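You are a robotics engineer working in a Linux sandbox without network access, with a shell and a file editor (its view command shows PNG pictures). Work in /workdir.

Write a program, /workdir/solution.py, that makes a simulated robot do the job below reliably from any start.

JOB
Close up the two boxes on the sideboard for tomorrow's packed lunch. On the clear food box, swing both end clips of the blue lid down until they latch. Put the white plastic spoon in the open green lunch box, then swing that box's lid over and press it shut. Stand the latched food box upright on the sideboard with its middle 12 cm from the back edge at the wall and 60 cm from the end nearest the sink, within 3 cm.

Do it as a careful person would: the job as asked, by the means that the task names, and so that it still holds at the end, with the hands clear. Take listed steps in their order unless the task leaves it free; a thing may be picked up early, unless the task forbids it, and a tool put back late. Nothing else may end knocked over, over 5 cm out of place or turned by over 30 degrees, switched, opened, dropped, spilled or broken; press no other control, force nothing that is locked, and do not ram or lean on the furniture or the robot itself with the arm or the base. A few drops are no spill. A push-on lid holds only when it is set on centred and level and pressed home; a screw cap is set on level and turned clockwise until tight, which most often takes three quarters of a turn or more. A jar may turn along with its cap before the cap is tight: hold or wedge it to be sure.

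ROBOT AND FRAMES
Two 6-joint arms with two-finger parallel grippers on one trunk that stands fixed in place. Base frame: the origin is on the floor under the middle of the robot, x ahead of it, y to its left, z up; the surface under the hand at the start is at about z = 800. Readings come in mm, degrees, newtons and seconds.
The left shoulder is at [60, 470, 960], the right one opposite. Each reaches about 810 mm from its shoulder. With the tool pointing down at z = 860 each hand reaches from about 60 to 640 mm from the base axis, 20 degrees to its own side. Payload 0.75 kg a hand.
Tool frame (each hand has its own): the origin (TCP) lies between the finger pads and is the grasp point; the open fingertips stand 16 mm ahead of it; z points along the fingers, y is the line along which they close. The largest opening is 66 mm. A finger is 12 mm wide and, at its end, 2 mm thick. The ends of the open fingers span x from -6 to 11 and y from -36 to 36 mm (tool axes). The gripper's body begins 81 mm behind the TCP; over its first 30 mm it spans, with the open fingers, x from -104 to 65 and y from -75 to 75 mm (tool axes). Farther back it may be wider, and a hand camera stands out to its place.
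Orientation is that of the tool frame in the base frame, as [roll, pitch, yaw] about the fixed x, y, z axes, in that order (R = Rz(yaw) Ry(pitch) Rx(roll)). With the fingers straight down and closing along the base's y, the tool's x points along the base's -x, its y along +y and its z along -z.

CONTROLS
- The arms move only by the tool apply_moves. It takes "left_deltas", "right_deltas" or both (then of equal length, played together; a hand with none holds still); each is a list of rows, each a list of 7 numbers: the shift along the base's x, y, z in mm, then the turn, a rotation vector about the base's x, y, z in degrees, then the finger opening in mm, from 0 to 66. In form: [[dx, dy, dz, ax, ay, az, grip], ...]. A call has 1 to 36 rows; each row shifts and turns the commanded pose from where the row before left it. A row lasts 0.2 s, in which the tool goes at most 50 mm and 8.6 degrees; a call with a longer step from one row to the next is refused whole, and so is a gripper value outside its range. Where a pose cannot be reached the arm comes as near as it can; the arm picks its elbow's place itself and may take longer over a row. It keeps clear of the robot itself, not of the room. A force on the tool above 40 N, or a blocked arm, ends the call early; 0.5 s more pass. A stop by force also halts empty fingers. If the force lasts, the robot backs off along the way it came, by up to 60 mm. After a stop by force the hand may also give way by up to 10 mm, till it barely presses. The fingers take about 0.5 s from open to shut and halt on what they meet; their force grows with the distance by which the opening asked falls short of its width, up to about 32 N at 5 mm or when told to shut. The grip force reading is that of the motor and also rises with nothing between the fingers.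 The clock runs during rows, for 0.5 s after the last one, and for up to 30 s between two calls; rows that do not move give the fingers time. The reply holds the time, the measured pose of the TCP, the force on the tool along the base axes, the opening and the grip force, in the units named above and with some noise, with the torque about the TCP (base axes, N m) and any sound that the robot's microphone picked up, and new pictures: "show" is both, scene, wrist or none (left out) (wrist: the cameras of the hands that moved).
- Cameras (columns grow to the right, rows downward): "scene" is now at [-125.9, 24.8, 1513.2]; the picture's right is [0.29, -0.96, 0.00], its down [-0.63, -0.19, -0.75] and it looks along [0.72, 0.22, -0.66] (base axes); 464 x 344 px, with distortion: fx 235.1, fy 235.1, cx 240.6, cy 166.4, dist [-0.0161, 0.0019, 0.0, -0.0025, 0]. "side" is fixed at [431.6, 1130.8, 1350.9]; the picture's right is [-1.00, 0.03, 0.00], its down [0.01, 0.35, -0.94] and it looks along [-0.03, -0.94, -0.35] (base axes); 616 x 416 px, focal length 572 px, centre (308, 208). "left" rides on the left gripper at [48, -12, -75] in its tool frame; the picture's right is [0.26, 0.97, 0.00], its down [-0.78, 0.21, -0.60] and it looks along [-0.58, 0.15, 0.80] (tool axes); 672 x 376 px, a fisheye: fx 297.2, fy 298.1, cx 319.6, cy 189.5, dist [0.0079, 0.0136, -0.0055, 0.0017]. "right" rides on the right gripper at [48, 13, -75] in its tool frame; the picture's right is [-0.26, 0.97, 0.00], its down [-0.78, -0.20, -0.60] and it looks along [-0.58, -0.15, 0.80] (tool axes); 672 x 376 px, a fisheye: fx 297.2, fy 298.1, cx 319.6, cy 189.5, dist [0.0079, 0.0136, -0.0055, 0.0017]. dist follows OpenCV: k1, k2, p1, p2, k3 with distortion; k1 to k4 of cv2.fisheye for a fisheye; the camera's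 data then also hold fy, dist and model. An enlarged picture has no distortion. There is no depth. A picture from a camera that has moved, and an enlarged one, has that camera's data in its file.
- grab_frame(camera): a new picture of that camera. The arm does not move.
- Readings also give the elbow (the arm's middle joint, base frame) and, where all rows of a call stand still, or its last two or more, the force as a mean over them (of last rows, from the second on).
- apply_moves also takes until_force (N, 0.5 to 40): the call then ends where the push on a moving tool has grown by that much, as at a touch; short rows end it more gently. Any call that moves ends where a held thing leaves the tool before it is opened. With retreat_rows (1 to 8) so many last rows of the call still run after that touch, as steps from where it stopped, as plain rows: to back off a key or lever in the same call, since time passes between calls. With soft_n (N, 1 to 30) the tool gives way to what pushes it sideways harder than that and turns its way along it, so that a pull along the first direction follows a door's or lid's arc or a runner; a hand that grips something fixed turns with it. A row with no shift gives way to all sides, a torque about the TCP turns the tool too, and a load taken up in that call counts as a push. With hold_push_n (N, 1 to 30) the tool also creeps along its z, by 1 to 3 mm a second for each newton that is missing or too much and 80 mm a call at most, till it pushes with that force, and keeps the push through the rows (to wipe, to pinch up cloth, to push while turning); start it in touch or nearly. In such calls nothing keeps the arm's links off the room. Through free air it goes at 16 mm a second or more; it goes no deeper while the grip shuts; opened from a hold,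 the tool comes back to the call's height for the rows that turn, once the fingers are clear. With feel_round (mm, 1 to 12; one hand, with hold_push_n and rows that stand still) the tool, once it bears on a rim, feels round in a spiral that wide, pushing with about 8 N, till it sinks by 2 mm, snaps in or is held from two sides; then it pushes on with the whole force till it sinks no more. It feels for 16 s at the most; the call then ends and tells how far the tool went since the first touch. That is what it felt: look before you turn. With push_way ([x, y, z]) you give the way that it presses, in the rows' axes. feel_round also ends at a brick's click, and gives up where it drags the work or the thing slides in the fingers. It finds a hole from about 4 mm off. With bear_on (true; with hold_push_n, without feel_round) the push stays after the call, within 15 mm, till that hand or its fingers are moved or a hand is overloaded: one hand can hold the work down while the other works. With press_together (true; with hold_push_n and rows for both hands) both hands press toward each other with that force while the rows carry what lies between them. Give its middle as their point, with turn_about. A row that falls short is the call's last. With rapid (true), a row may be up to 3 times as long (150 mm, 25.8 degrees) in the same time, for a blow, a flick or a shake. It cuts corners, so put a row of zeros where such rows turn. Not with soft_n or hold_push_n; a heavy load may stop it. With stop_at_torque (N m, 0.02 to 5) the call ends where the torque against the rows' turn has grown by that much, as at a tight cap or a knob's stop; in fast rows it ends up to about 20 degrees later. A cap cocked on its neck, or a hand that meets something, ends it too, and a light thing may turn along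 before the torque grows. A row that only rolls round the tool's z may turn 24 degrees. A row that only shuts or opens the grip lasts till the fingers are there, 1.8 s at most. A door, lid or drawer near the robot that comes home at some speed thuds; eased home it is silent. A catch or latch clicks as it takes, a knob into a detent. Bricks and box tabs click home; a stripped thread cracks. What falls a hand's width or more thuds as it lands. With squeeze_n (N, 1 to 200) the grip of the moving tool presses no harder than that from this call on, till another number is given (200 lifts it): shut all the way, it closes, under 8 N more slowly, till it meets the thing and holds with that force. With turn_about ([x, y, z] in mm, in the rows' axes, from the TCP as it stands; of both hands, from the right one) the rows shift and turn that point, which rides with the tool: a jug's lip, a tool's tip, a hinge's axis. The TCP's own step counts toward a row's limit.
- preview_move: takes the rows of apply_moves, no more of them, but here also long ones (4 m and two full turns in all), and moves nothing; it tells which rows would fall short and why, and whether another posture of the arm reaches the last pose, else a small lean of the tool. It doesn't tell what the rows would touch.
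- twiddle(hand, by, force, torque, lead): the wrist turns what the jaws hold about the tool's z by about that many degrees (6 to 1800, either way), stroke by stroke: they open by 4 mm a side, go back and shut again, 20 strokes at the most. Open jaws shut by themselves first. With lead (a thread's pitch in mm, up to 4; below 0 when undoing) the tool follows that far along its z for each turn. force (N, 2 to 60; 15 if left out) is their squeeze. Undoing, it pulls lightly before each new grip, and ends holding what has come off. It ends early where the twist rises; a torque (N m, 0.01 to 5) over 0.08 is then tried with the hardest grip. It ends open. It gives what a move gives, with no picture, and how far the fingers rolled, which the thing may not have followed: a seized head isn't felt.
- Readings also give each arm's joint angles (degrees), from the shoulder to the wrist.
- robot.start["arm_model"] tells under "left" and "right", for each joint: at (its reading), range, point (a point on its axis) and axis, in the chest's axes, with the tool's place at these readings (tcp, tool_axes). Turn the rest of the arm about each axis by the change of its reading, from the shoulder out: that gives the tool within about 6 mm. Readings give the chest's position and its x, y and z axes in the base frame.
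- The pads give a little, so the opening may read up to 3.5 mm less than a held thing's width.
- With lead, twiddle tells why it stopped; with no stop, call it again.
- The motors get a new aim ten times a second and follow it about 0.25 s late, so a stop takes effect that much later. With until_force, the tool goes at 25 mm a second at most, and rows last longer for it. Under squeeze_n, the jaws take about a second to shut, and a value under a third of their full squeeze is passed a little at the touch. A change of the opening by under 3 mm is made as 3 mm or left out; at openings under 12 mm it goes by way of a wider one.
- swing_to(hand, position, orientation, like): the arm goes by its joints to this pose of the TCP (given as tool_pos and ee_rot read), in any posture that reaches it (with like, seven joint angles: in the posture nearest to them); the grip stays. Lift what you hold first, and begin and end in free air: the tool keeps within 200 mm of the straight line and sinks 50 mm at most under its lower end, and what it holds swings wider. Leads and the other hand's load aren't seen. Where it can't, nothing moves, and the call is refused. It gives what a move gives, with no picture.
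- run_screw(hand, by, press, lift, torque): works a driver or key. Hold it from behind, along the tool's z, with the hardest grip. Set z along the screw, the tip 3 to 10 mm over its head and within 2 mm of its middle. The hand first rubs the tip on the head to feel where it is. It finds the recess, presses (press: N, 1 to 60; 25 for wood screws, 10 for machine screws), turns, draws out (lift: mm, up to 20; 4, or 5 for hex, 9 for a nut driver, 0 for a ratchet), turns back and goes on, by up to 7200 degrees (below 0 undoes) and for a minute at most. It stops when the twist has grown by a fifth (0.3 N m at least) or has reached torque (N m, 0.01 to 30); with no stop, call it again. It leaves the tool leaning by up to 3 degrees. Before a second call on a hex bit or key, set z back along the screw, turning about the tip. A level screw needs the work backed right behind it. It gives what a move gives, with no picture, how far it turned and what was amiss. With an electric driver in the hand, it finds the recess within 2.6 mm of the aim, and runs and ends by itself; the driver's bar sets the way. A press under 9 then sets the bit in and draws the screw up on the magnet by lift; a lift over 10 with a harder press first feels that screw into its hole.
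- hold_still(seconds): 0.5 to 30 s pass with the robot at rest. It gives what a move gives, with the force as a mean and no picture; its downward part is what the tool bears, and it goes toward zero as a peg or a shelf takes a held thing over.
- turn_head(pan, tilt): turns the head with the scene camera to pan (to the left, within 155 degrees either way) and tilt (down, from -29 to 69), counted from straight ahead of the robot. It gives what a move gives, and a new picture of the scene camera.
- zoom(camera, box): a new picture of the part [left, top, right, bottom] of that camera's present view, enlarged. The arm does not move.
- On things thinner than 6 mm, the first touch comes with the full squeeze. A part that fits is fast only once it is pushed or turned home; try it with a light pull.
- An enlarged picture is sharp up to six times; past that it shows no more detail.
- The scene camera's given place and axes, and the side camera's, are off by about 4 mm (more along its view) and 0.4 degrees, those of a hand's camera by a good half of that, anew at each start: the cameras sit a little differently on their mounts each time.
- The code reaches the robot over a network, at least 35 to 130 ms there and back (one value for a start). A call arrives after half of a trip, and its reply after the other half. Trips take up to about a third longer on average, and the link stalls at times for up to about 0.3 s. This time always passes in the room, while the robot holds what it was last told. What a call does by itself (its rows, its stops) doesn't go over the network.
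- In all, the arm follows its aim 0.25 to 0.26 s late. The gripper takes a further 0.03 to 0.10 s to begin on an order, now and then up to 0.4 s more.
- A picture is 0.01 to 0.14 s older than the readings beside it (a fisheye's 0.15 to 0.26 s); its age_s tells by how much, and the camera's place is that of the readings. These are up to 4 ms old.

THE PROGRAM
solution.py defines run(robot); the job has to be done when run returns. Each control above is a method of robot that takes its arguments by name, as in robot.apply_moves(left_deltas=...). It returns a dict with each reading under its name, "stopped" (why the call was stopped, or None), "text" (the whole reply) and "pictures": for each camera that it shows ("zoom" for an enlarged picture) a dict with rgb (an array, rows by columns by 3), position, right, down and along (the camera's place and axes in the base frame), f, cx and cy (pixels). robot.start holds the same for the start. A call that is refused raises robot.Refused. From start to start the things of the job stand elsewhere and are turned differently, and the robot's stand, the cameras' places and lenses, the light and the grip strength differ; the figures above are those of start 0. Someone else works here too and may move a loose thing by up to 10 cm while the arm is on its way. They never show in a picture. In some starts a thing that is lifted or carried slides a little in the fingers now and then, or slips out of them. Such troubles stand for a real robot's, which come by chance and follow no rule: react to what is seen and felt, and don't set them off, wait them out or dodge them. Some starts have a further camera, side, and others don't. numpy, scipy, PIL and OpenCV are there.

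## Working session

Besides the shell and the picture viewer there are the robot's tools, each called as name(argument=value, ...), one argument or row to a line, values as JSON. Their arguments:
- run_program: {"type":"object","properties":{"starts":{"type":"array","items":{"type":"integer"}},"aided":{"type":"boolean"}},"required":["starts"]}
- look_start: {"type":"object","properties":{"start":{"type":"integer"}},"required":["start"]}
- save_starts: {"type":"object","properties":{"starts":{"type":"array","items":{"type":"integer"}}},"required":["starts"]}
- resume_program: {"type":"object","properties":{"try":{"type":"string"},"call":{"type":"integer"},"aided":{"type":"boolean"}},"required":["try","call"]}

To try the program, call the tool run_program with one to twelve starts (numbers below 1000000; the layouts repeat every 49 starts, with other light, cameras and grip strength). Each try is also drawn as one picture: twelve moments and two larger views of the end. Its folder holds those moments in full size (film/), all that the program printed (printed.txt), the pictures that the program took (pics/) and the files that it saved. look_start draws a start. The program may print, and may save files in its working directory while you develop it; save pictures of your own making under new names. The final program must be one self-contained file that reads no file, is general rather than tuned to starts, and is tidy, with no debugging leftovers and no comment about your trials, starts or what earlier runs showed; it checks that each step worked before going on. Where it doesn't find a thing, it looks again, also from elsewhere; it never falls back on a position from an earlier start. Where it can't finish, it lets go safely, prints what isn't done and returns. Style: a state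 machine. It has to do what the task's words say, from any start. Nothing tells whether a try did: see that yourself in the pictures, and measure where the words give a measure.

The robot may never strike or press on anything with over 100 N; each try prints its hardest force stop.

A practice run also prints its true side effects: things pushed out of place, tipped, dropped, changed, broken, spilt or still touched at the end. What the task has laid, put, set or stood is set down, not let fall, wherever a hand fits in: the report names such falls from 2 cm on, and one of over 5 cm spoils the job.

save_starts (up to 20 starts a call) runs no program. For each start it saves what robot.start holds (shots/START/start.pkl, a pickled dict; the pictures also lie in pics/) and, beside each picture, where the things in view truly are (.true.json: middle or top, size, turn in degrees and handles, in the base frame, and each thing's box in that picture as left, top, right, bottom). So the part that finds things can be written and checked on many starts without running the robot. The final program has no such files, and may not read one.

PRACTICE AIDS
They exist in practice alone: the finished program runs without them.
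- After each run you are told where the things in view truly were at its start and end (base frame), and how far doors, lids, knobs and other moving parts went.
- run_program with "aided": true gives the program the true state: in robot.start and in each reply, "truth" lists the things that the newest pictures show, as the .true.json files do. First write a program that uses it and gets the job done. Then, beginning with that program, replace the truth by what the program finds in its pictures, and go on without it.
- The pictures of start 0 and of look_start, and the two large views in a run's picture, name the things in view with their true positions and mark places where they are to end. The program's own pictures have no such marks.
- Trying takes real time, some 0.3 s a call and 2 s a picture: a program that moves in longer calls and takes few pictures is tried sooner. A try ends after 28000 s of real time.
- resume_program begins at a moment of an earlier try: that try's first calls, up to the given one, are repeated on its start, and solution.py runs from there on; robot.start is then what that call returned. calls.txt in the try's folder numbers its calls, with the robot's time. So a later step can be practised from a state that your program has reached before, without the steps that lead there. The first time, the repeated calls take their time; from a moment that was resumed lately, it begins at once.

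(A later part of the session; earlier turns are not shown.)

```bash
cd /workdir && sed -n 560,1140p solution.py
```

```text
class Room(Thing):
    """The sideboard, framed at the corner of its back edge (x = 0) and its sink end (y = 0)."""

    DEPTH, CELL = 420, 10.0
    MAP_CORNER = np.array([-DEPTH, -1100.0, 0])
    clutter = None

    @classmethod
    def find(cls, camera, things, blockers):
        xs, ys = np.arange(150, 1100, 2.0), np.arange(-500, 900, 2.0)
        plane = xyz(xs[:, None], ys, TOP)
        wood = (camera.sample(wood_mask(camera, things).astype(float), plane) > 0.5).astype(np.uint8)
        wood = max(patches(cv2.morphologyEx(wood, cv2.MORPH_OPEN, np.ones((7, 7), np.uint8)), 1), key=np.sum, default=None)
        if wood is None:
            return None
        covered = grown(silhouette([*blockers, *(part for thing in things for part in thing.parts())], camera), 3)
        free = camera.sample((~covered).astype(float), plane) > 0.5
        back = np.array([plane[np.flatnonzero(line)[-1], j] for j, line in enumerate(wood.T)
                         if line.any() and free[np.flatnonzero(line)[-1], j]])[::3]
        end = np.array([plane[i, np.flatnonzero(line)[-1]] for i, line in enumerate(wood)
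                        if line.any() and free[i, np.flatnonzero(line)[-1]]])
        if min(len(back), len(end)) < 40:
            return None
        yaw = max(np.arange(-20, 20.1, 0.5), key=lambda a: commonest(back @ turn(2, a)[:, 0])[1])
        depth = back @ turn(2, yaw)[:, 0]
        back = back[np.abs(depth - commonest(depth)[0]) < 7]
        R = turn(2, -np.degrees(np.arctan(np.polyfit(back[:, 1], back[:, 0], 1)[0])))
        x = (back @ R[:, 0]).mean() + 5         # the wood mask ends a little short of the wall
        end = end[np.abs(end @ R[:, 0] - x + 200) < 180]
        if len(back) < 30 or len(end) < 30:
            return None
        y, count = commonest(end @ R[:, 1])
        return cls([*(R @ [x, y, 0])[:2], to_vector(R)[2]]) if count >= 25 else None

    def map_clutter(self, camera, things, blockers):
        """What is neither wood, nor smooth wall, nor a thing of the job is taken to stand on the top."""
        light = np.log(cv2.GaussianBlur(camera.rgb.astype(np.float32), (0, 0), 1.2).mean(2) + 15)
        even = np.hypot(*np.gradient(light)) < 0.016
        labels = cv2.connectedComponents(even.astype(np.uint8), connectivity=4)[1]
        pixels = camera.project(self.world(xyz(0, *grid(range(-1000, 0, 40), (260, 300))))).astype(int)
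        pixels = np.clip(pixels, 0, np.array(labels.shape[::-1]) - 1)
        wall = even & np.isin(labels, labels[pixels[:, 1], pixels[:, 0]])
        known = [np.vstack([part, part * [1, 1, 0] + TOP * UP]) for thing in things for part in thing.parts()]
        solid = ~(wood_mask(camera, things) | grown(wall, 2) | grown(silhouette([*known, *blockers], camera), 3))
        solid = cv2.morphologyEx(solid.astype(np.uint8), cv2.MORPH_OPEN, np.ones((5, 5), np.uint8)).astype(float)
        cells = self.MAP_CORNER + self.CELL * np.moveaxis(np.indices((43, 116, 32)), 0, -1)
        column = np.cumprod(camera.sample(solid, self.world(cells)) > 0.5, axis=2) > 0
        on_top = (cells[..., 0] > 20 - self.DEPTH) & (cells[..., 0] < -20) & (cells[..., 1] < -20)
        lowered = np.roll(column & (cells[..., 2] >= 60), -6, axis=2)       # a thing's far side shows above its near one
        filled = on_top & (lowered | column[..., 2:3] & (cells[..., 2] <= 50)) & (cells[..., 2] <= 180)
        filled[0, 0, 0] = True
        self.clutter = self.CELL * distance_transform_edt(~filled) - 20

    def bears(self, thing):
        x, y, _ = self.local(thing.origin)
        return -self.DEPTH - 20 < x < 10 and y < 20

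    def goal(self):
        return self.world([-FROM_WALL, -FROM_SINK_END, 0])

    def distance(self, points):
        """To the wall, the cupboard over the sideboard, its handles and the other things on the top."""
        local = self.local(points)
        fixed = np.minimum.reduce([-local[..., 0], slab_distance(local + [0, 700, 0], 340, 405, 1, 452, 2000),
                                   slab_distance(local + [0, 700, 0], 385, 60, 1, 480, 2000)])
        cells = (local - self.MAP_CORNER) / self.CELL
        inside = np.clip(cells, 0, np.array(self.clutter.shape) - 1)
        other = map_coordinates(self.clutter, np.moveaxis(inside, -1, 0), order=1)
        return np.minimum(fixed, other + self.CELL * np.linalg.norm(cells - inside, axis=-1))


# ---------------------------------------------------------------- moving the arms

class Arm:
    """One arm: its readings, and the rows that take it along a path in spite of its joints' friction."""

    def __init__(self, name, reply):
        self.name = name
        self.grip = 66.0
        self.lag = np.zeros(6)      # by how much each joint's command runs ahead of it
        self.offset = np.zeros(6)   # by what further shift and turn the wrist's command stands off
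        self.error = np.zeros(6)    # by what shift and turn the hand truly stands off its reading
        self.read(reply)
        self.aim, self.told = self.q, (self.p, self.R)

    def read(self, reply):
        self.p = np.array(reply[f"{self.name}_tool_pos"], float)
        self.R = Rotation.from_euler("xyz", reply[f"{self.name}_ee_rot"], degrees=True).as_matrix()
        self.q = inverse(self.name, self.p, self.R)
        self.gap = reply[f"{self.name}_finger_gap"]
        self.force = np.array(reply[f"{self.name}_force"], float)

    def command(self, pose):
        """The reading at which the hand truly has a pose, by the error that its camera last showed."""
        return pose[0] - self.error[:3], from_vector(self.error[3:]).T @ pose[1]

    def true_pose(self):
        return self.p + self.error[:3], from_vector(self.error[3:]) @ self.R

    def line(self, poses, step):
        """Joint angles, one set a row, along straight lines from the present aim through the poses."""
        p0, R0 = forward(self.name, self.aim)[2:]
        path = []
        for p, R in poses:
            swing = to_vector(R @ R0.T)
            n = int(np.ceil(max(np.linalg.norm(p - p0) / step, np.linalg.norm(swing) / 5, 0.1)))
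            t = np.arange(1, n + 1)[:, None] / n
            path.extend(inverse(self.name, p0 + t * (p - p0), from_vector(t * swing) @ R0))
            p0, R0 = p, R
        return path

    def sweep(self, postures):
        """Joint angles, one set a row, from the present aim through the postures."""
        q0, path = self.aim, []
        for q in postures:
            p, R = forward(self.name, np.linspace(q0, q, 13))[2:]
            shift = np.linalg.norm(np.diff(p, axis=0), axis=1).max()
            swing = np.linalg.norm(to_vector(R[1:] @ transposed(R[:-1])), axis=1).max()
            n = int(np.ceil(12 * max(shift / 32, swing / 6.5, np.abs(q - q0).max() / 90, 0.01)))
            path.extend(np.linspace(q0, q, n + 1)[1:])
            q0 = q
        return path

    def order(self, q):
        """The pose to ask for so that the joints come to some angles, or as near as the arm reaches."""
        _, wrist, _, R = forward(self.name, q + self.lag)
        shift, swing = self.offset.reshape(2, 3) @ turn(2, -q[0])
        out, R = wrist + shift - SHOULDER[self.name], from_vector(swing) @ R
        return SHOULDER[self.name] + out * min(1, REACH / np.linalg.norm(out)) + HAND * R[:, 2], R

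    def take_stock(self):
        """Make the readings the aim, and learn how far the command stands off them."""
        self.aim = self.q
        (p0, R0), (_, wrist, _, R) = self.told, forward(self.name, self.q + self.lag)
        self.offset = (np.array([p0 - HAND * R0[:, 2] - wrist, to_vector(R0 @ R.T)]) @ turn(2, self.q[0])).ravel()

    def rows(self, path, lead):
        """The rows for a path; each joint's command runs ahead of it by its play, or by the share lead of it."""
        (p0, R0), rows, anchor = self.told, [], self.aim.copy()
        self.lag = self.lag * (lead > 0)
        for q in path:
            moving = np.abs(q - anchor) > 0.08
            self.lag = np.where(moving & (self.lag * (q - anchor) <= 0), lead * JOINT_PLAY * np.sign(q - anchor), self.lag)
            anchor = np.where(moving, q, anchor)
            p, R = self.order(q)
            shift, swing = p - p0, to_vector(R @ R0.T)
            n = int(max(np.linalg.norm(shift) / 49, np.linalg.norm(swing) / 8.5)) + 1
            rows += [[*(shift / n).tolist(), *(swing / n).tolist(), self.grip]] * n
            p0, R0, self.aim = p, R, q
        return rows

    def played(self, rows):
        """Keep count of the commanded pose."""
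        for row in rows:
            self.told = self.told[0] + row[:3], from_vector(row[3:6]) @ self.told[1]

    def still(self):
        return [0.0] * 6 + [self.grip]


class Body:
    """The robot's controls, with the newest readings and what the microphone has picked up."""

    def __init__(self, robot):
        self.robot = robot
        self.arms = {name: Arm(name, robot.start) for name in SHOULDER}
        self.clicks = 0
        self.head = None

    def call(self, control, **arguments):
        reply = getattr(self.robot, control)(**arguments)
        if "left_tool_pos" in reply:
            for arm in self.arms.values():
                arm.read(reply)
        self.clicks += sum(line.count("click") for line in reply["text"].splitlines() if "heard" in line)
        return reply

    def follow(self, paths, loaded=False, rest=2, lead=1.0, **options):
        """Play joint paths on one arm or both; tells whether they ran to their end.

        An arm that is loaded stands off its aim, so its readings do not replace the aim.
        """
        rows = {arm: arm.rows(path, lead) for arm, path in paths.items()}
        count = max(map(len, rows.values())) + rest
        rows = {arm: some + [arm.still()] * (count - len(some)) for arm, some in rows.items()}
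        for first in range(0, count, 36):
            reply = self.call("apply_moves", **{f"{arm.name}_deltas": rows[arm][first:first + 36] for arm in rows}, **options)
            reset = "is now the measured one" in reply["text"]
            short = re.search(r"out of reach.*?row (\d+)", reply["text"])
            stopped = bool(reply["stopped"] or short)
            for arm in paths:
                arm.played(rows[arm][first:first + (int(short[1]) if short else 36)])
            if stopped or reset:
                break
        for arm in paths:
            if reset:
                arm.told, arm.lag = (arm.p, arm.R), JOINT_PLAY * [0, 1, 1, 0, 0, 0]
            elif "hold_push_n" in options:      # the command has crept down to about here
                arm.told = xyz(*arm.told[0][:2], arm.p[2] - 14), arm.told[1]
            if reset or stopped or not loaded:
                arm.take_stock()
        return not stopped

    def move(self, arm, *poses, step=20.0, **options):
        return self.follow({arm: arm.line(poses, step)}, **options)

    def settle(self, targets):
        """Correct arms in free air until they read the poses asked for."""
        for _ in range(4):
            off = {arm: arm.line([pose], 2) for arm, pose in targets.items() if np.linalg.norm(arm.p - pose[0]) > 2.2}
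            if not off or not self.follow(off, lead=0.4):
                return

    def squeeze(self, ways, enough):
        """Push with both hands, each its way and step by step, till enough() or till they push as hard as they may.

        Only the base joints turn, for they have little friction to add to the force that is read.
        An arm that would swing across its way just holds against the other.
        """
        swings = {arm: unit(np.cross(UP, arm.p - SHOULDER[arm.name])) @ unit(way) for arm, way in ways.items()}
        best = max(map(abs, swings.values()))
        steps = {arm: np.sign(swing) * np.eye(6)[0] for arm, swing in swings.items() if abs(swing) > 0.75 * best}
        for _ in range(14):
            paths = {arm: np.linspace(arm.aim, arm.aim + step / len(steps) ** 0.5, 3) for arm, step in steps.items()}
            if enough() or not self.follow(paths, loaded=True, lead=0, rest=1):
                return
            if min(np.linalg.norm(arm.force) for arm in paths) > 33:
                return

    def grip(self, arm, opening, **options):
        arm.grip = float(opening)
        self.call("apply_moves", **{f"{arm.name}_deltas": [arm.still()] * 3}, **options)

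    def turn_head(self, way):
        if way != self.head:
            self.call("turn_head", **way)
            self.head = way

    def picture(self, camera):
        return Camera(self.call("grab_frame", camera=camera)["pictures"][camera])

    def enlarged(self, camera, view, points):
        """An enlarged picture round some points, given the camera's whole view."""
        height, width = view.rgb.shape[:2]
        pixels = view.project(points)
        middle = (pixels.min(0) + pixels.max(0)) / 2
        size = np.array([width, height]) * np.clip(1.2 * (np.ptp(pixels, axis=0) / [width, height]).max(), 1 / 6, 1)
        corner = np.clip(middle - size / 2, 0, [width, height] - size)
        box = [int(v) for v in (*corner, *(corner + size))]
        return Camera(self.call("zoom", camera=camera, box=box)["pictures"]["zoom"], view.cast)


# ---------------------------------------------------------------- planning

TIP = np.array([3.0, 0, 16])                # middle of the fingers' ends, in the tool frame
HAND_CAMERA = np.array([48.0, 0, -75])
WHOLE_HAND, BEHIND_TIPS, BEHIND_FINGERS = 100, -25, -63     # what must keep clear: all short of this tool z
FOREARM_RADII = np.array([34, 34, 34, 34, 34, 26, 26, 26, 26, 30, 45, 45])     # from the wrist to the elbow


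@dataclass
class Plan:
    """Tool poses for one hand; it first stops at the first of them to look."""
    hand: str
    poses: list
    score: float
    clearance: float


@dataclass(order=True)
class Way:
    """Postures for an arm to pass through, with their cost, their least clearance and what that falls short by."""
    cost: float
    clearance: float
    lack: float
    stops: np.ndarray = field(compare=False)


def over_top(points):
    return points[..., 2] - TOP


def clearance(hand, q, points, obstacles):
    """Least distance of an arm from obstacles, each a distance function and how much of the hand it counts for."""
    elbow, wrist, p, R = forward(hand, q)
    links = np.moveaxis(np.linspace(wrist, elbow, len(FOREARM_RADII)), 0, -2)
    cloud = points @ transposed(R) + p[..., None, :]
    return np.minimum.reduce([np.minimum(distance(cloud[..., points[:, 2] < reach, :]).min(-1),
                                         (distance(links) - FOREARM_RADII).min(-1)) for distance, reach in obstacles])


def best_of(plans):
    return max((plan for plan in plans if plan), key=lambda plan: plan.score, default=None)


def azimuth(v):
    return np.degrees(np.arctan2(v[..., 1], v[..., 0]))


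def tool_at(R, tool_point, *places):
    """TCP positions that bring a point of the tool to each of the places in turn."""
    return np.stack([place - turned(R, tool_point) for place in places], 1)
< truncated lines 303-354 >
...ow and over the sideboard where it can.
        """
        obstacles = self.obstacles() + [(thing.distance, WHOLE_HAND) for thing in extra]
        ends = clearance(hand, np.array([start, goal]), points, obstacles)
        low = np.clip(np.minimum(start, goal), JOINT_LOW, JOINT_LOW + [0, 0, 12, 0, 6, 0])
        straight = start + np.array([0, 0.12, 0.3, 0.5, 0.7, 0.88, 1])[:, None] * (goal - start)

        def judged(stops):
            stops = np.vstack([start, np.clip(stops[1:-1], low, JOINT_HIGH), goal])
            q = np.vstack([np.linspace(a, b, int(np.linalg.norm((b - a) / [2, 2, 2.5, 5, 5, 10])) + 2)[1:]
                           for a, b in zip(stops, stops[1:])])
            places = self.room.local(forward(hand, np.vstack([start, q]))[2])
            steps = np.linalg.norm(np.diff(places, axis=0), axis=1)
            gone = np.cumsum(steps)
            wanted = np.minimum(32, np.minimum(ends[0] + gone / 5, ends[1] + (gone[-1] - gone) / 5) - 2)
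            free = clearance(hand, q, points, obstacles)
            lack = np.maximum(wanted - free, 0)
            risk = laden * steps @ (places[1:, 2] / 200 + np.clip((40 - Room.DEPTH - places[1:, 0]) / 20, 0, 4))
            return Way(2 * lack.max() + lack.sum() / 4 + (gone[-1] + risk) / 60, free.min(), lack.max(), stops)

        def bent(stops, most):
            bump = np.exp(-((np.arange(7) - self.random.uniform(0.5, 5.5)) / self.random.uniform(0.7, 4)) ** 2)[:, None]
            shift = self.random.normal(0, self.random.uniform(1, most) * np.array([1, 1, 1.3, 1, 1.5, 1]))
            return stops + bump * (shift * (self.random.random(6) < 0.6) + (straight - stops) * self.random.choice([0, 0, 0.3]))

        best = judged(straight)
        for attempt in range(4):
            if best.lack < 2 + 3 * attempt and (attempt or not laden):
                break
            arches = [straight + np.sin(np.linspace(0, np.pi, 7))[:, None] ** 0.5 * [0, lean, bend, 0, wrist, 0]
                      for lean, bend, wrist in grid((-8, -20, -35), (-10, 10, 35), (-20, 0, 25)).T]
            way = min(map(judged, [bent(straight, 25) for _ in range(40)] if attempt % 2 else [straight, *arches]))
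            for _ in range(150 if laden or way.lack > 2 else 40):
                way = min(way, judged(bent(way.stops, 12)))
            best = min(best, way)
        if best.clearance < min(10, ends.min() - 5):
            raise Retry(f"the {hand} arm has no free way")
        return best.stops[1:]

    def aside(self, hand, grasp):
        """A pose low over the sideboard, out of the scene camera's way, in which a hand can wait with the spoon."""
        x, y, yaw = grid(range(50 - Room.DEPTH, -250, 40), range(-900, -59, 40), range(0, 360, 30))
        p = self.room.world(xyz(x, y, 90))
        cost = np.linalg.norm(p - SHOULDER[hand], axis=1) / 8 - np.minimum(self.lunch.distance(p), 250) / 8
        return self.choose(hand, p[:, None], turn(2, yaw) @ grasp[1], cost, 8, [self.obstacles()], least=25, ample=50)

    def viewpoint(self, plan, thing, eye, gap, points):
        """A pose near a plan's first one from which the hand's camera fixes the hand well against a thing.

        After setbacks the choice varies, so that a poor view is not tried again and again.
        """
        p0, R0 = plan.poses[0]
        back, rise, side, nod = grid((0, 35, 70, 105), (0, 40), (-50, 0, 50), (-12, 0, 12, 24))
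        shares = np.array([1, 0.66, 0.33])
        shift = xyz(side, 0, -back) @ R0.T + rise[:, None] * UP
        p, R = p0 + shift[:, None] * shares[:, None], R0 @ turn(1, nod[:, None] * shares)
        q = inverse(plan.hand, p, R)
        free = clearance(plan.hand, q, points, self.obstacles())
        cost = (6 * np.array([eye.doubt(thing, pose, gap) for pose in zip(p[:, 0], R[:, 0])])
                + np.linalg.norm(shift, axis=1) / 25 + np.abs(nod) / 8 + np.maximum(28 - free[:, 0], 0)
                + 3 * np.maximum(14 - free.min(1), 0) + 3 * np.maximum(6 - joint_slack(q).min(1), 0)
                + self.random.uniform(0, 4 * min(self.setbacks, 2), len(p)))
        return p[cost.argmin(), 0], R[cost.argmin(), 0]

    def overlook(self, hand, thing):
        """A pose from which a hand's camera looks down into or round a thing."""
        swing, tilt, roll, away = grid(range(-30, 31, 15), range(10, 56, 5), range(-160, 161, 40), (80, 115, 150))
        R = pointing(azimuth(thing.origin - SHOULDER[hand]) + swing, tilt, roll)
        p = thing.origin + 30 * R[..., 0] - away[:, None] * R[..., 2]
        slant = np.degrees(np.arccos(unit(p + turned(R, HAND_CAMERA) - thing.origin)[:, 2]))
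        cost = np.maximum(slant, 25) / 2 + np.abs(swing) / 15 + np.abs(roll) / 60 + np.abs(away - 150) / 12
        return self.choose(hand, p[:, None], R, cost, 66, [self.obstacles()], least=15, ample=30)

    def clip(self, hand, end):
        """Shut fingers come down on the clip at one end (+1 or -1) and then push it toward the box."""
        swing, tilt, roll = grid(range(-50, 51, 5), range(30, 61, 5), range(-90, 91, 30))
        R = pointing(self.food.yaw + 90 + 90 * end + swing, tilt, roll)
        places = [self.food.world([end * out, 0, z]) for out, z in ((104, 105), (100, 72), (100, 40), (90, 40))]
        cost = (swing / 16) ** 2 + np.abs(tilt - 45) / 3 + np.abs(roll) / 25
        near = self.obstacles(food=BEHIND_TIPS, top=BEHIND_TIPS)
        return self.choose(hand, tool_at(R, 2 * TIP - lowest_tip(R), *places), R, cost, 0, [self.obstacles(), near, near, near])

    def clips(self):
        left_end = 1 if self.food.R[1, 0] > 0 else -1
        return [self.clip("left", left_end), self.clip("right", -left_end)]

    def spoon_pick(self, hand, spoon, grasp):
        """Poses over the spoon and at it; a grasp is a place along it and the tool's axes in its frame."""
        along, axes = grasp
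        lean = np.array([0.0, -8, 8, -16, 16])
        R = turn(0, lean) @ axes
        p = spoon.world(xyz(along - 8 * axes[0, 2] / axes[2, 2], 0, np.abs(lean) / 6) - turned(R, lowest_tip(R)))
        R = spoon.R @ R
        cost = (lean / 5) ** 2 + abs(along) / 8 + 7 * abs(axes[0, 2])
        obstacles = [self.obstacles(top=BEHIND_TIPS)] * 2
        return self.choose(hand, np.stack([p - 55 * R[..., 2], p], 1), R, cost, 24, obstacles, ample=18)

    def spoon_put(self, hand, grasp):
        """Poses over the lunch box and down in it, where the spoon or the fingers meet its floor."""
        along, axes = grasp
        x, y, skew, way, lean, pitch = grid((-8, 0, 8), range(-36, 13, 12), range(-30, 31, 10), (0, 180),
                                            range(-32, 33, 8), (-12, -6, 0, 6, 12))
        lay = turn(2, skew + way) @ turn(1, pitch) @ turn(0, lean)
        tips = np.array([along - 8 * axes[0, 2] / axes[2, 2], 0, 0])
        held = turned(lay[:, None], np.vstack([Spoon.BOWL, Spoon.HANDLE, tips]))
        middle = xyz(x, y, 5 - np.abs(pitch) / 2 - held[..., 2].min(1))
        margin = -LunchBox.outside(held + middle[:, None]).max(1)
        cost = np.abs(lean) / 5 + (pitch / 4) ** 2 + 0.7 * np.maximum(18 - margin, 0)
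        p = self.lunch.world(middle + turned(lay, tips - axes @ lowest_tip(axes)))
        p, fit = np.stack([p + 65 * UP, p + 30 * UP, p], 1), margin > 7
        obstacles = [self.obstacles(top=BEHIND_TIPS)] * 3
        return self.choose(hand, p[fit], self.lunch.R @ lay[fit] @ axes, cost[fit], 20, obstacles, ample=18)

    def spoon_move(self, spoon):
        """The grasp that suits both ends of the spoon's way best, with the plan for taking it."""
        grasps = [(along, pointing(*angles)) for along, *angles in grid((0, -22, -45), (0, 180), range(0, 51, 10), (0, 180)).T]
        picks = [(plan, grasp) for grasp in grasps for hand in SHOULDER if (plan := self.spoon_pick(hand, spoon, grasp))]
        best = (-np.inf, None, None)
        for pick, grasp in sorted(picks, key=lambda pair: -pair[0].score):
            put = pick.score > best[0] and self.spoon_put(pick.hand, grasp)
            if put and min(pick.score, put.score + 3) > best[0]:
                best = (min(pick.score, put.score + 3), pick, grasp)
        return best[1:]

    def spoon_picks(self):
        return self.spoon_move(self.spoon)[:1]

    def lid_obstacles(self, angles, reach):
        lids = [(lambda points, a=a: self.lunch.lid_distance(points, a), reach) for a in angles]
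        return self.obstacles(lunch=None) + [(self.lunch.tray_distance, WHOLE_HAND)] + lids

    def lid_push(self, hand):
        """Shut fingers get behind the open lid and push it over till it falls."""
        box, angle = self.lunch, self.lunch.angles[0]
        x, y, off, swing, tilt, roll = grid(range(-75, 76, 25), (-42, -30, -15), (20, 40, 60, 80), range(-75, 76, 15),
                                            range(15, 76, 10), (0, 90, -90, 180))
        R = pointing(azimuth(box.origin - SHOULDER[hand]) + swing, tilt, roll)
        facing = R[..., 2] @ box.R @ turn(0, -angle) @ -UP
        cost = 12 * np.maximum(0.4 - facing, 0) + off / 15 + (x / 32) ** 2 + np.abs(y + 30) / 5 + np.abs(roll) / 60
        fit = facing > -0.45
        x, y, off, R, cost = x[fit], y[fit], off[fit], R[fit], cost[fit]
        angles = np.linspace(angle, max(min(angle - 25, 52), 10), 4)
        arc = [box.world(box.swung(xyz(x, y, box.LID_TOP), a)) for a in angles]
        behind = arc[0] + off[:, None] * box.R[:, 1]
        swept = [self.lid_obstacles([a, a - 12, a - 24], BEHIND_FINGERS) for a in angles]
        obstacles = [self.obstacles(), self.obstacles(), *swept, self.lid_obstacles(angles[-1:], WHOLE_HAND)]
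        p = tool_at(R, TIP, behind - 35 * R[..., 2] + 20 * UP, behind, *arc, arc[-1] - 25 * R[..., 2] + 50 * UP)
        return self.choose(hand, p, R, cost, 0, obstacles, least=10)

    def lid_pushes(self):
        return [best_of(self.lid_push(hand) for hand in SHOULDER)]

    def lid_press(self, hand):
        """Shut fingers come down on the lowered lid, near its catch but over the box's foot."""
        x, swing, tilt = grid((-25, 0, 25), range(-45, 46, 15), range(0, 61, 5))
        R = pointing(azimuth(self.lunch.origin - SHOULDER[hand]) + swing, tilt)
        place = self.lunch.world(xyz(x, -44, self.lunch.LID_TOP))
        cost = np.abs(x) / 12 + np.abs(swing) / 10 + np.abs(tilt - 15) / 6
        p = tool_at(R, lowest_tip(R), place + 35 * UP - 35 * R[..., 2], place + 10 * UP, place - 10 * UP)
        return self.choose(hand, p, R, cost, 0, [self.obstacles(), self.obstacles(lunch=BEHIND_TIPS), None])

    def way(self, box, goal):
        """Places, close after one another, through which a box can slide to a goal."""
        others = [thing.distance for thing in (self.food, self.lunch, self.room) if thing is not box]
        if self.spoon and not self.lunch.contains(self.spoon):
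            others.append(self.spoon.distance)
        start, bulk = box.origin, box.bulk() - box.origin
        ways = [np.vstack([np.linspace(a, b, int(np.linalg.norm(b - a) / 25) + 2)[1:] for a, b in zip(stops, stops[1:])])
                for stops in ([start, goal], *([start, start + (goal - start) * share, goal] for share in np.eye(3)[:2]))]

        def free(places):
            return np.minimum.reduce([distance(places[:, None] + bulk).min(1) for distance in others])

        wanted = min(18, free(np.array([start, goal])).min())
        way = max(ways, key=lambda places: min(wanted - 3, free(places).min()))
        return way if free(way).min() > min(2, free(start[None])[0] - 3) else None

    def slide(self, box, goal, swivel=0.0):
        """The open fingertips bear on a box and slide it to a goal, turning it on the way by swivel.

        Past a tilt of 40 degrees the fingers bear with their smooth backs, and ahead of its middle they would tip the box.
        """
        way = self.way(box, goal)
        if way is None:
            return None
        others = self.obstacles(**{"food" if box is self.food else "lunch": None})
        spoon = [(self.spoon.distance, WHOLE_HAND)] if self.spoon else []
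        itself = [(box.distance, WHOLE_HAND), *spoon] if box is self.lunch and box.angles[0] > 15 else []
        spots, plans = box.spots(), []
        for hand in SHOULDER:
            k, swing, tilt, roll = grid(range(len(spots)), range(-60, 61, 10), range(0, 41, 4), (0, 180))
            spot, R = spots[k.astype(int)], pointing(azimuth(goal - SHOULDER[hand]) + swing, tilt, roll)
            ahead = np.maximum(spot @ unit(box.local(goal) + 1e-6), 0) * spot[:, 2] / 70
            cost = (np.abs(R[:, :, 1] @ box.R[:, 1]) * 6 + np.abs(swing) / 20 + np.abs(tilt - 20) / 6 + roll / 30
                    + np.maximum(tilt - 32, 0) / 2 + np.linalg.norm(spot[:, :2], axis=1) / 15 + (ahead / 4) ** 2)
            down = box.world(spot) - turned(R, lowest_tip(R)) - box.origin
            lift = 25 * UP - (115 - spot[:, 2:]) * 0.7 * R[..., 2]
            turns = turn(2, swivel * np.r_[0, np.linspace(0, 1, len(way) + 1), 1])
            p = np.stack([down + lift, *[down] * (len(way) + 1), down + lift], 1)
            p = turned(turns, p) + np.vstack([box.origin, box.origin, way, goal])
            obstacles = [others + itself] * 2 + [others] * (len(way) + 1)
            plans.append(self.choose(hand, p, turns @ R[:, None], cost, 50, [
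                [(distance, BEHIND_TIPS if distance is over_top else reach) for distance, reach in some] for some in obstacles]))
        return best_of(plans)

    def clear_of_goal(self, place):
        """The nearest place to this one at which the lunch box leaves the food box's goal free."""
        bulk, away = self.food.moved(self.room.goal()).bulk(), self.room.R[:, 1] * np.sign((place - self.room.goal())[1])
        while self.lunch.moved(place).distance(bulk).min() < 20:
            place = place + 10 * away
        return place

    def better_place(self, box, plans_for, enough):
        """The nearest place for a box at which some plans score well enough; it may be the present one."""
        best = (-np.inf, box.origin)
        for shift in sorted(xyz(*grid(range(-200, 41, 20), range(-120, 121, 40)), 0), key=np.linalg.norm):
            place, cost = box.origin + shift, np.linalg.norm(shift) / 15 + 4 * shift.any()
            if enough - cost <= best[0]:
                break
            food, lunch = (thing.moved(place) if thing is box else thing for thing in (self.food, self.lunch))
            from_front, apart = Room.DEPTH + self.room.local(place)[0], lunch.distance(food.bulk()).min()
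            cost += max(110 - from_front, 0) / 8 + max(25 - apart, 0) / 3
            if not shift.any() or from_front > 68 and self.way(box, place) is not None:
                plans = plans_for(Planner(self.room, food, lunch, self.spoon, leeway=self.leeway))
                worth = min(enough, *(plan.score for plan in plans)) - cost if all(plans) else -np.inf
                if worth > best[0] and (not shift.any() or self.slide(box, place)):
                    best = (worth, place)
        return best[1]
```

```bash
cd /workdir && sed -n 1140,1549p solution.py
```

```text
        return best[1]


# ---------------------------------------------------------------- the job

PARKED = {hand: (xyz(265, 1.02 * at[1], 1040), pointing(0, 0)) for hand, at in SHOULDER.items()}
HEAD, HEAD_ASIDE = dict(pan=7, tilt=45), (dict(pan=32, tilt=38), dict(pan=-20, tilt=50))
DOWN = [0, 0, -1]
MOST_VISITS = 9     # to one state, before the job is given up
STEPS = ("latching the food box", "putting the spoon in the lunch box", "shutting the lunch box",
         "standing the food box in its place")


@dataclass
class Load:
    """The spoon in a hand: the grasp, its points in the tool frame, the pose over its old place and the readings there."""
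    arm: Arm
    grasp: tuple
    points: np.ndarray
    over: tuple
    readings: list


class Job:
    """The state machine. A state looks, then either hands over or does its work and comes round again to check it."""

    def __init__(self, robot):
        self.body = Body(robot)
        self.troubles = (Retry, robot.Refused, ValueError, cv2.error)      # the last two come of a fit without data
        self.arms = self.body.arms
        self.eyes = {hand: Eye(Camera(robot.start["pictures"][hand]), arm) for hand, arm in self.arms.items()}
        self.has_side_camera = "side" in robot.start["pictures"]
        self.room = self.food = self.lunch = self.spoon = self.load = None
        self.lunch_home = None      # the lunch box as it would stand if the robot had not moved it
        self.lunch_handled = False  # whether a hand has been at it since it was last seen
        self.view = None            # the scene camera's picture, until an arm sets out again
        self.lid_angles = ()        # where the lunch box's lid may stand since it was last seen
        self.clip_clicks = 0        # the clicks that the food box has made; any later one is the lunch box's
        self.doubted = None         # the thing that a hand's camera last failed to find in its place
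        self.visits = Counter()     # how often each state has been entered
        self.setbacks = 0
        self.leeway = 0             # the clearance that has been given up for want of a plan
        self.done = 0               # how many of the steps

    # ------------------------------------------------------------ looking

    def things(self):
        return [thing for thing in (self.food, self.lunch, self.spoon) if thing]

    def blockers(self, camera, kind=None):
        """The arms, and the things that stand nearer to a camera than the one of this kind."""
        parts = [part for arm in self.arms.values()
                 for part in arm_parts(arm)[:4 if np.linalg.norm(arm.p - camera.position) < 120 else None]]
        things = sorted(self.things(), key=lambda thing: np.linalg.norm(thing.origin - camera.position))
        for thing in things if kind in map(type, things) else ():
            if type(thing) is kind:
                break
            parts += thing.parts()
        return parts

    def views(self, kind):
        """The scene camera's picture, and then pictures from elsewhere, each with its camera's name."""
        yield "scene", self.view
        for aside in HEAD_ASIDE:
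            self.body.turn_head(aside)
            yield "scene", self.body.picture("scene")
        if self.has_side_camera:
            yield "side", self.body.picture("side")
        if kind is Spoon:
            yield from (self.peek(box) for box in (self.lunch, self.food))
        else:
            yield from ((hand, self.body.picture(hand)) for hand in self.arms)

    def plausible(self, thing):
        """Whether a find lies on the sideboard and, if it is the spoon, not within the food box."""
        return ((self.room is None or self.room.bears(thing))
                and (type(thing) is not Spoon or self.food.distance(thing.origin + 30 * UP) > -10))

    def measure(self, kind, name, view, yaw=None):
        """A thing of this kind in a camera's view, measured in an enlarged picture where that helps; or None."""
        walls = self.lunch.near_walls(view.position) if view.fisheye and kind is Spoon else []
        for thing in [thing for thing in search(kind, view, self.blockers(view) + walls, yaw) if self.plausible(thing)][:1]:
            close = view if view.fisheye else self.body.enlarged(name, view, np.vstack(thing.parts()))
            sight = Sight(close, kind.mask(close.rgb), self.blockers(view, None if view.fisheye else kind) + walls)
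            thing = fitted(thing, sight)
            if kind is LunchBox and thing.angles[0] < 35:
                thing = fitted(LunchBox([*thing.state[:3], LunchBox.LID_DOWN]), sight, free=3)
            overlap, shown = sight.match(thing.parts())
            least_shown = 0.6 if kind is Spoon and not self.lunch.contains(thing) else 0.3 if view.fisheye else 0.4
            if overlap > kind.least_overlap and shown > least_shown:
                return thing
        return None

    def locate(self, kind, yaw=None):
        for name, view in self.views(kind):
            thing = self.measure(kind, name, view, yaw) or yaw is not None and self.measure(kind, name, view)
            if thing:
                if view is not self.view:
                    self.view = None
                return thing
        self.view = None
        raise Retry(f"the {kind.name} is not to be seen")

    def scene(self):
        if self.view is None:
            self.park()
            self.body.turn_head(HEAD)
            self.view = self.body.picture("scene")
        return self.view

    def look(self):
        """Bring the places of the two boxes up to date."""
        if self.view is None:
            self.scene()
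            self.food = self.locate(FoodBox)
            self.scene()
            before, self.lunch = self.lunch, self.locate(LunchBox, self.lunch and self.lunch.yaw)
            if not self.lunch_handled:
                self.lunch_home = LunchBox(self.lunch_home.state + self.lunch.state - before.state) if before else self.lunch
            self.lunch_handled, self.lid_angles = False, ()

    def align(self, arm, thing, spread):
        """Find how far a hand truly stands off its reading, from its own camera's view of a thing.

        A poorer match will do where the thing was doubted before and has since been seen at the same place.
        """
        camera = self.body.picture(arm.name)
        held = [self.load.points @ arm.R.T + arm.p] if self.load else []
        sight = Sight(camera, thing.mask(camera.rgb), self.blockers(camera.corrected(arm.p, arm.error), type(thing)) + held)
        parts = thing.parts()

        def model(error):
            return [(part - arm.p - error[:3]) @ from_vector(error[3:]) + arm.p for part in parts]

        error, overlap = sight.best_fit(model, arm.error, spread)
        confirmed = type(self.doubted) is type(thing) and np.abs(self.doubted.state - thing.state)[:3].max() < 4
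        if (overlap < thing.least_overlap - (0.25 if confirmed else 0.06)
                or np.linalg.norm(error[:3]) > 30 or np.linalg.norm(error[3:]) > 13):
            self.doubted = thing
            raise Retry(f"the {thing.name} is not where it was")
        arm.error = error
        return camera.corrected(arm.p, error)

    def peek(self, thing):
        """A hand's picture down into or round a thing, with that hand's name."""
        plan = best_of(self.planner().overlook(hand, thing) for hand in self.arms)
        if not plan:
            raise Retry(f"no hand can look at the {thing.name}")
        self.park(but=plan.hand)
        self.travel({self.arms[plan.hand]: plan.poses[0]}, 66)
        return plan.hand, self.align(self.arms[plan.hand], thing, HAND_SPREAD)

    # ------------------------------------------------------------ moving

    def planner(self):
        return Planner(self.room, self.food, self.lunch, self.spoon, self.setbacks, self.leeway)

    def laden(self, arm):
        return self.load is not None and self.load.arm is arm

    def bulk(self, arm, opening):
        """Points over a hand and what it holds."""
        return np.vstack([hand_points(8), self.load.points]) if self.laden(arm) else hand_points(opening)

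    def travel(self, goals, opening=None):
        """Take arms through free air to poses; on the way the fingers take an opening."""
        lids = [LunchBox([*self.lunch.state[:3], angle]) for angle in self.lid_angles]
        self.view, paths = None, {}
        for arm, pose in goals.items():
            arm.grip = arm.grip if opening is None else float(opening)
            stops = self.planner().route(arm.name, inverse(arm.name, *arm.true_pose()), inverse(arm.name, *pose),
                                         self.bulk(arm, arm.grip), lids, self.laden(arm))
            paths[arm] = arm.sweep([inverse(arm.name, *arm.command(forward(arm.name, q)[2:])) for q in stops])
        if not self.body.follow(paths):
            raise Retry("an arm was stopped on its way")

    def park(self, but=None):
        """Take the arms out of the scene camera's view."""
        rests = {arm: PARKED[hand] for hand, arm in self.arms.items() if hand != but}
        for arm in filter(self.laden, rests):
            plan = self.planner().aside(arm.name, self.load.grasp)
            rests[arm] = plan.poses[0] if plan else self.load.over
        away = {arm: pose for arm, pose in rests.items() if np.linalg.norm(arm.p - pose[0]) > 50}
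        if away and self.room:
            self.travel(away)
        elif away:
            self.body.follow({arm: arm.line([(xyz(215, arm.p[1], min(arm.p[2], 1070)), arm.R), pose], 30)
                              for arm, pose in away.items()})
        for arm in rests:
            arm.error = np.zeros(6)

    def approach(self, thing, opening, *plans):
        """Bring hands to their plans' first poses, as their cameras see them against a thing; gives arms and poses."""
        if not all(plans):
            self.leeway = min(self.leeway + 2, 6)
            raise Retry(f"the hands cannot get at the {thing.name}")
        work = {self.arms[plan.hand]: plan for plan in plans}
        self.travel({arm: self.planner().viewpoint(plan, thing, self.eyes[arm.name], opening, self.bulk(arm, opening))
                     for arm, plan in work.items()}, opening)
        for arm in work:
            self.align(arm, thing, HAND_SPREAD)
        self.reach({arm: [arm.command(plan.poses[0])] for arm, plan in work.items()}, 15, settle=False)
        for arm in work:
            self.align(arm, thing, HAND_SPREAD / 3)
        self.lunch_handled |= thing is self.lunch
        return {arm: [arm.command(pose) for pose in plan.poses] for arm, plan in work.items()}

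    def reach(self, ways, step, settle=True):
        """Take hands along straight lines through free air, and make sure that they get there."""
        if not self.body.follow({arm: arm.line(poses, step) for arm, poses in ways.items()}):
            raise Retry("a hand was stopped on its way")
        if settle:
            self.body.settle({arm: poses[-1] for arm, poses in ways.items()})

    def touch_down(self, arm, pose, force):
        """Lower a hand till it bears on something. It sets out downward, else the joints' friction passes for a touch."""
        p, R = pose
        self.reach({arm: [(p + 13 * UP, R)]}, 15)
        self.body.move(arm, (p + 4 * UP, R), step=4, rest=1)
        self.body.follow({arm: []}, rest=7, hold_push_n=force, push_way=DOWN)

    def release_spoon(self, *retreat):
        arm, self.load = self.load.arm, None
        self.body.grip(arm, 20)
        self.body.move(arm, *retreat, step=12)

    def holds_spoon(self):
        if self.load and self.load.arm.gap < 0.2:
            self.load = None
        return self.load is not None

    def put_spoon_back(self):
        arm, (over, (p, R)) = self.load.arm, self.load.readings
        self.travel({arm: self.load.over})
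        self.reach({arm: [over]}, 15)
        self.body.move(arm, (p + 3 * UP, R), step=8, loaded=True)
        self.release_spoon(over)

    def slide(self, box, goal, swivel=0.0):
        """Bear on a box with the open fingertips and slide it to a place."""
        (arm, (_, (p0, R0), *way, back)), = self.approach(box, 50, self.planner().slide(box, goal, swivel)).items()
        self.touch_down(arm, (p0, R0), 7)
        sunk = (arm.p - p0) * UP
        if self.body.move(arm, *[(p + sunk, R) for p, R in way], step=8, hold_push_n=7, push_way=DOWN):
            if box is self.food:
                self.food = box.moved(goal, swivel)
            else:
                if self.spoon and box.contains(self.spoon):
                    self.spoon = self.spoon.moved(self.spoon.origin + goal - box.origin)
                self.lunch = box.moved(goal, swivel)
        left = arm.p - way[-1][0]
        self.body.move(arm, (arm.p + 25 * UP, arm.R), (back[0] + left + 10 * UP, arm.R), step=15)

    def made_room(self, box, plans_for, enough):
        """Slide a box to a better place for some plans if there is one; tells whether there was."""
        place = self.planner().better_place(box, plans_for, enough)
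        if np.linalg.norm(place - box.origin) < 1:
            return False
        self.slide(box, place)
        return True

    # ------------------------------------------------------------ states

    def survey(self):
        self.view = None
        self.look()
        view = self.scene()
        self.spoon = self.measure(Spoon, "scene", view)
        room = Room.find(view, self.things(), self.blockers(view))
        if room is None:
            raise Retry("the sideboard's edges are not to be seen")
        close = self.body.enlarged("scene", view, room.world(block((-400, 0), (-720, 0), (0,))))
        room = Room.find(close, self.things(), self.blockers(view)) or room
        room.map_clutter(view, self.things(), self.blockers(view))
        self.room = room
        return self.latch_clips

    def latch_clips(self):
        self.look()
        if self.body.clicks >= 2 and self.food.angles.max() < 60:
            self.done, self.clip_clicks = 1, self.body.clicks
            return self.take_spoon
        if self.made_room(self.food, Planner.clips, 28):
            return self.latch_clips
        poses = self.approach(self.food, 0, *self.planner().clips())
        for stage in (1, 2):
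            self.reach({arm: some[stage:stage + 1] for arm, some in poses.items()}, 10)
        inward = {arm: unit(some[3][0] - some[2][0]) for arm, some in poses.items()}
        if self.body.follow({arm: arm.line(some[3:], 4) for arm, some in poses.items()}, loaded=True):
            self.body.squeeze(inward, lambda: self.body.clicks >= 2)
        self.body.follow({arm: arm.line([(arm.p - 22 * inward[arm], arm.R)], 10) for arm in poses})
        self.body.follow({arm: arm.line([(some[0][0] - 6 * inward[arm], some[0][1])], 15) for arm, some in poses.items()})
        return self.latch_clips

    def take_spoon(self):
        self.look()
        self.scene()
        self.spoon = self.locate(Spoon)
        if self.lunch.contains(self.spoon):
            return self.spoon_packed()
        self.park()
        pick, grasp = self.planner().spoon_move(self.spoon)
        if not pick and self.made_room(self.lunch, Planner.spoon_picks, 12):
            return self.take_spoon
        (arm, (over, down)), = self.approach(self.spoon, 28, pick).items()
        self.touch_down(arm, down, 3)
        self.body.grip(arm, 0)
        points = (np.vstack(self.spoon.parts()) - pick.poses[1][0]) @ pick.poses[1][1]
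        self.load, self.spoon = Load(arm, grasp, points, pick.poses[0], [over, (arm.p, arm.R)]), None
        self.body.move(arm, over, step=12)
        return self.lay_spoon

    def lay_spoon(self):
        if not self.holds_spoon():
            return self.take_spoon
        put = self.planner().spoon_put(self.load.arm.name, self.load.grasp)
        if not put:
            self.put_spoon_back()
            return self.take_spoon
        (arm, (over, low, down)), = self.approach(self.lunch, 0, put).items()
        self.reach({arm: [low]}, 12)
        self.body.move(arm, down, step=8, loaded=True)
        self.release_spoon(low, over)
        self.spoon = self.measure(Spoon, *self.peek(self.lunch))
        return self.spoon_packed() if self.spoon and self.lunch.contains(self.spoon) else self.take_spoon

    def spoon_packed(self):
        self.done = 2
        return self.swing_lid

    def swing_lid(self):
        self.look()
        if self.lunch.angles[0] < 15:
            self.spoon = None
            return self.press_lid
        if self.made_room(self.lunch, Planner.lid_pushes, 22):
            return self.swing_lid
        (arm, (_, behind, *sweep)), = self.approach(self.lunch, 0, *self.planner().lid_pushes()).items()
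        self.reach({arm: [behind]}, 12)
        self.lid_angles = np.linspace(0, min(self.lunch.angles[0], 55), 4)
        self.body.move(arm, *sweep, step=8)
        return self.swing_lid

    def press_lid(self):
        self.look()
        if self.lunch.angles[0] > 15:
            return self.swing_lid
        if self.body.clicks > self.clip_clicks:
            self.done = 3
            return self.return_lunch_box
        plan = best_of(self.planner().lid_press(hand) for hand in self.arms)
        (arm, (over, near, _)), = self.approach(self.lunch, 0, plan).items()
        self.reach({arm: [near]}, 15, settle=False)
        for force in (12, 20, 30):
            if self.body.clicks == self.clip_clicks:
                self.body.follow({arm: []}, rest=12, hold_push_n=force, push_way=DOWN)
        self.body.move(arm, over)
        return self.press_lid

    def return_lunch_box(self):
        self.look()
        home, swivel = self.planner().clear_of_goal(self.lunch_home.origin), wrap(self.lunch_home.yaw - self.lunch.yaw)
        visits = self.visits[self.return_lunch_box]
        if np.linalg.norm(home - self.lunch.origin) < (15 if visits == 1 else 35) and abs(swivel) < 22:
            return self.stand_food_box
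        if visits > 4:
            print("The lunch box is not back in its place.")
            return self.stand_food_box
        self.slide(self.lunch, home, swivel)
        return self.return_lunch_box

    def stand_food_box(self):
        self.look()
        goal = self.room.goal()
        if np.linalg.norm(goal - self.food.origin) < min(6 + 3 * self.visits[self.stand_food_box], 22):
            self.done = 4
            return None
        self.slide(self.food, goal)
        return self.stand_food_box

    def let_go(self):
        """Lay down what is still held and take the hands clear; tells whether that has worked."""
        with suppress(*self.troubles):
            if self.holds_spoon():
                self.put_spoon_back()
            self.park()
            return True
        self.setbacks += 1
        return False

    def run(self):
        state, unsure = self.survey, False
        while state and self.visits[state] < MOST_VISITS:
            self.visits[state] += 1
            try:
                if unsure:
                    self.view = None
                    self.holds_spoon()
                    self.look()
                state, unsure = state(), False
            except self.troubles as trouble:
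                print(f"Looking again: {trouble}.")
                self.setbacks, unsure = self.setbacks + 1, True
        if not any(self.let_go() for _ in range(3)):
            print("The hands could not be taken clear.")
        print("The job is done." if self.done == len(STEPS) else "Not done: " + "; ".join(STEPS[self.done:]) + ".")


def run(robot):
    Job(robot).run()
```

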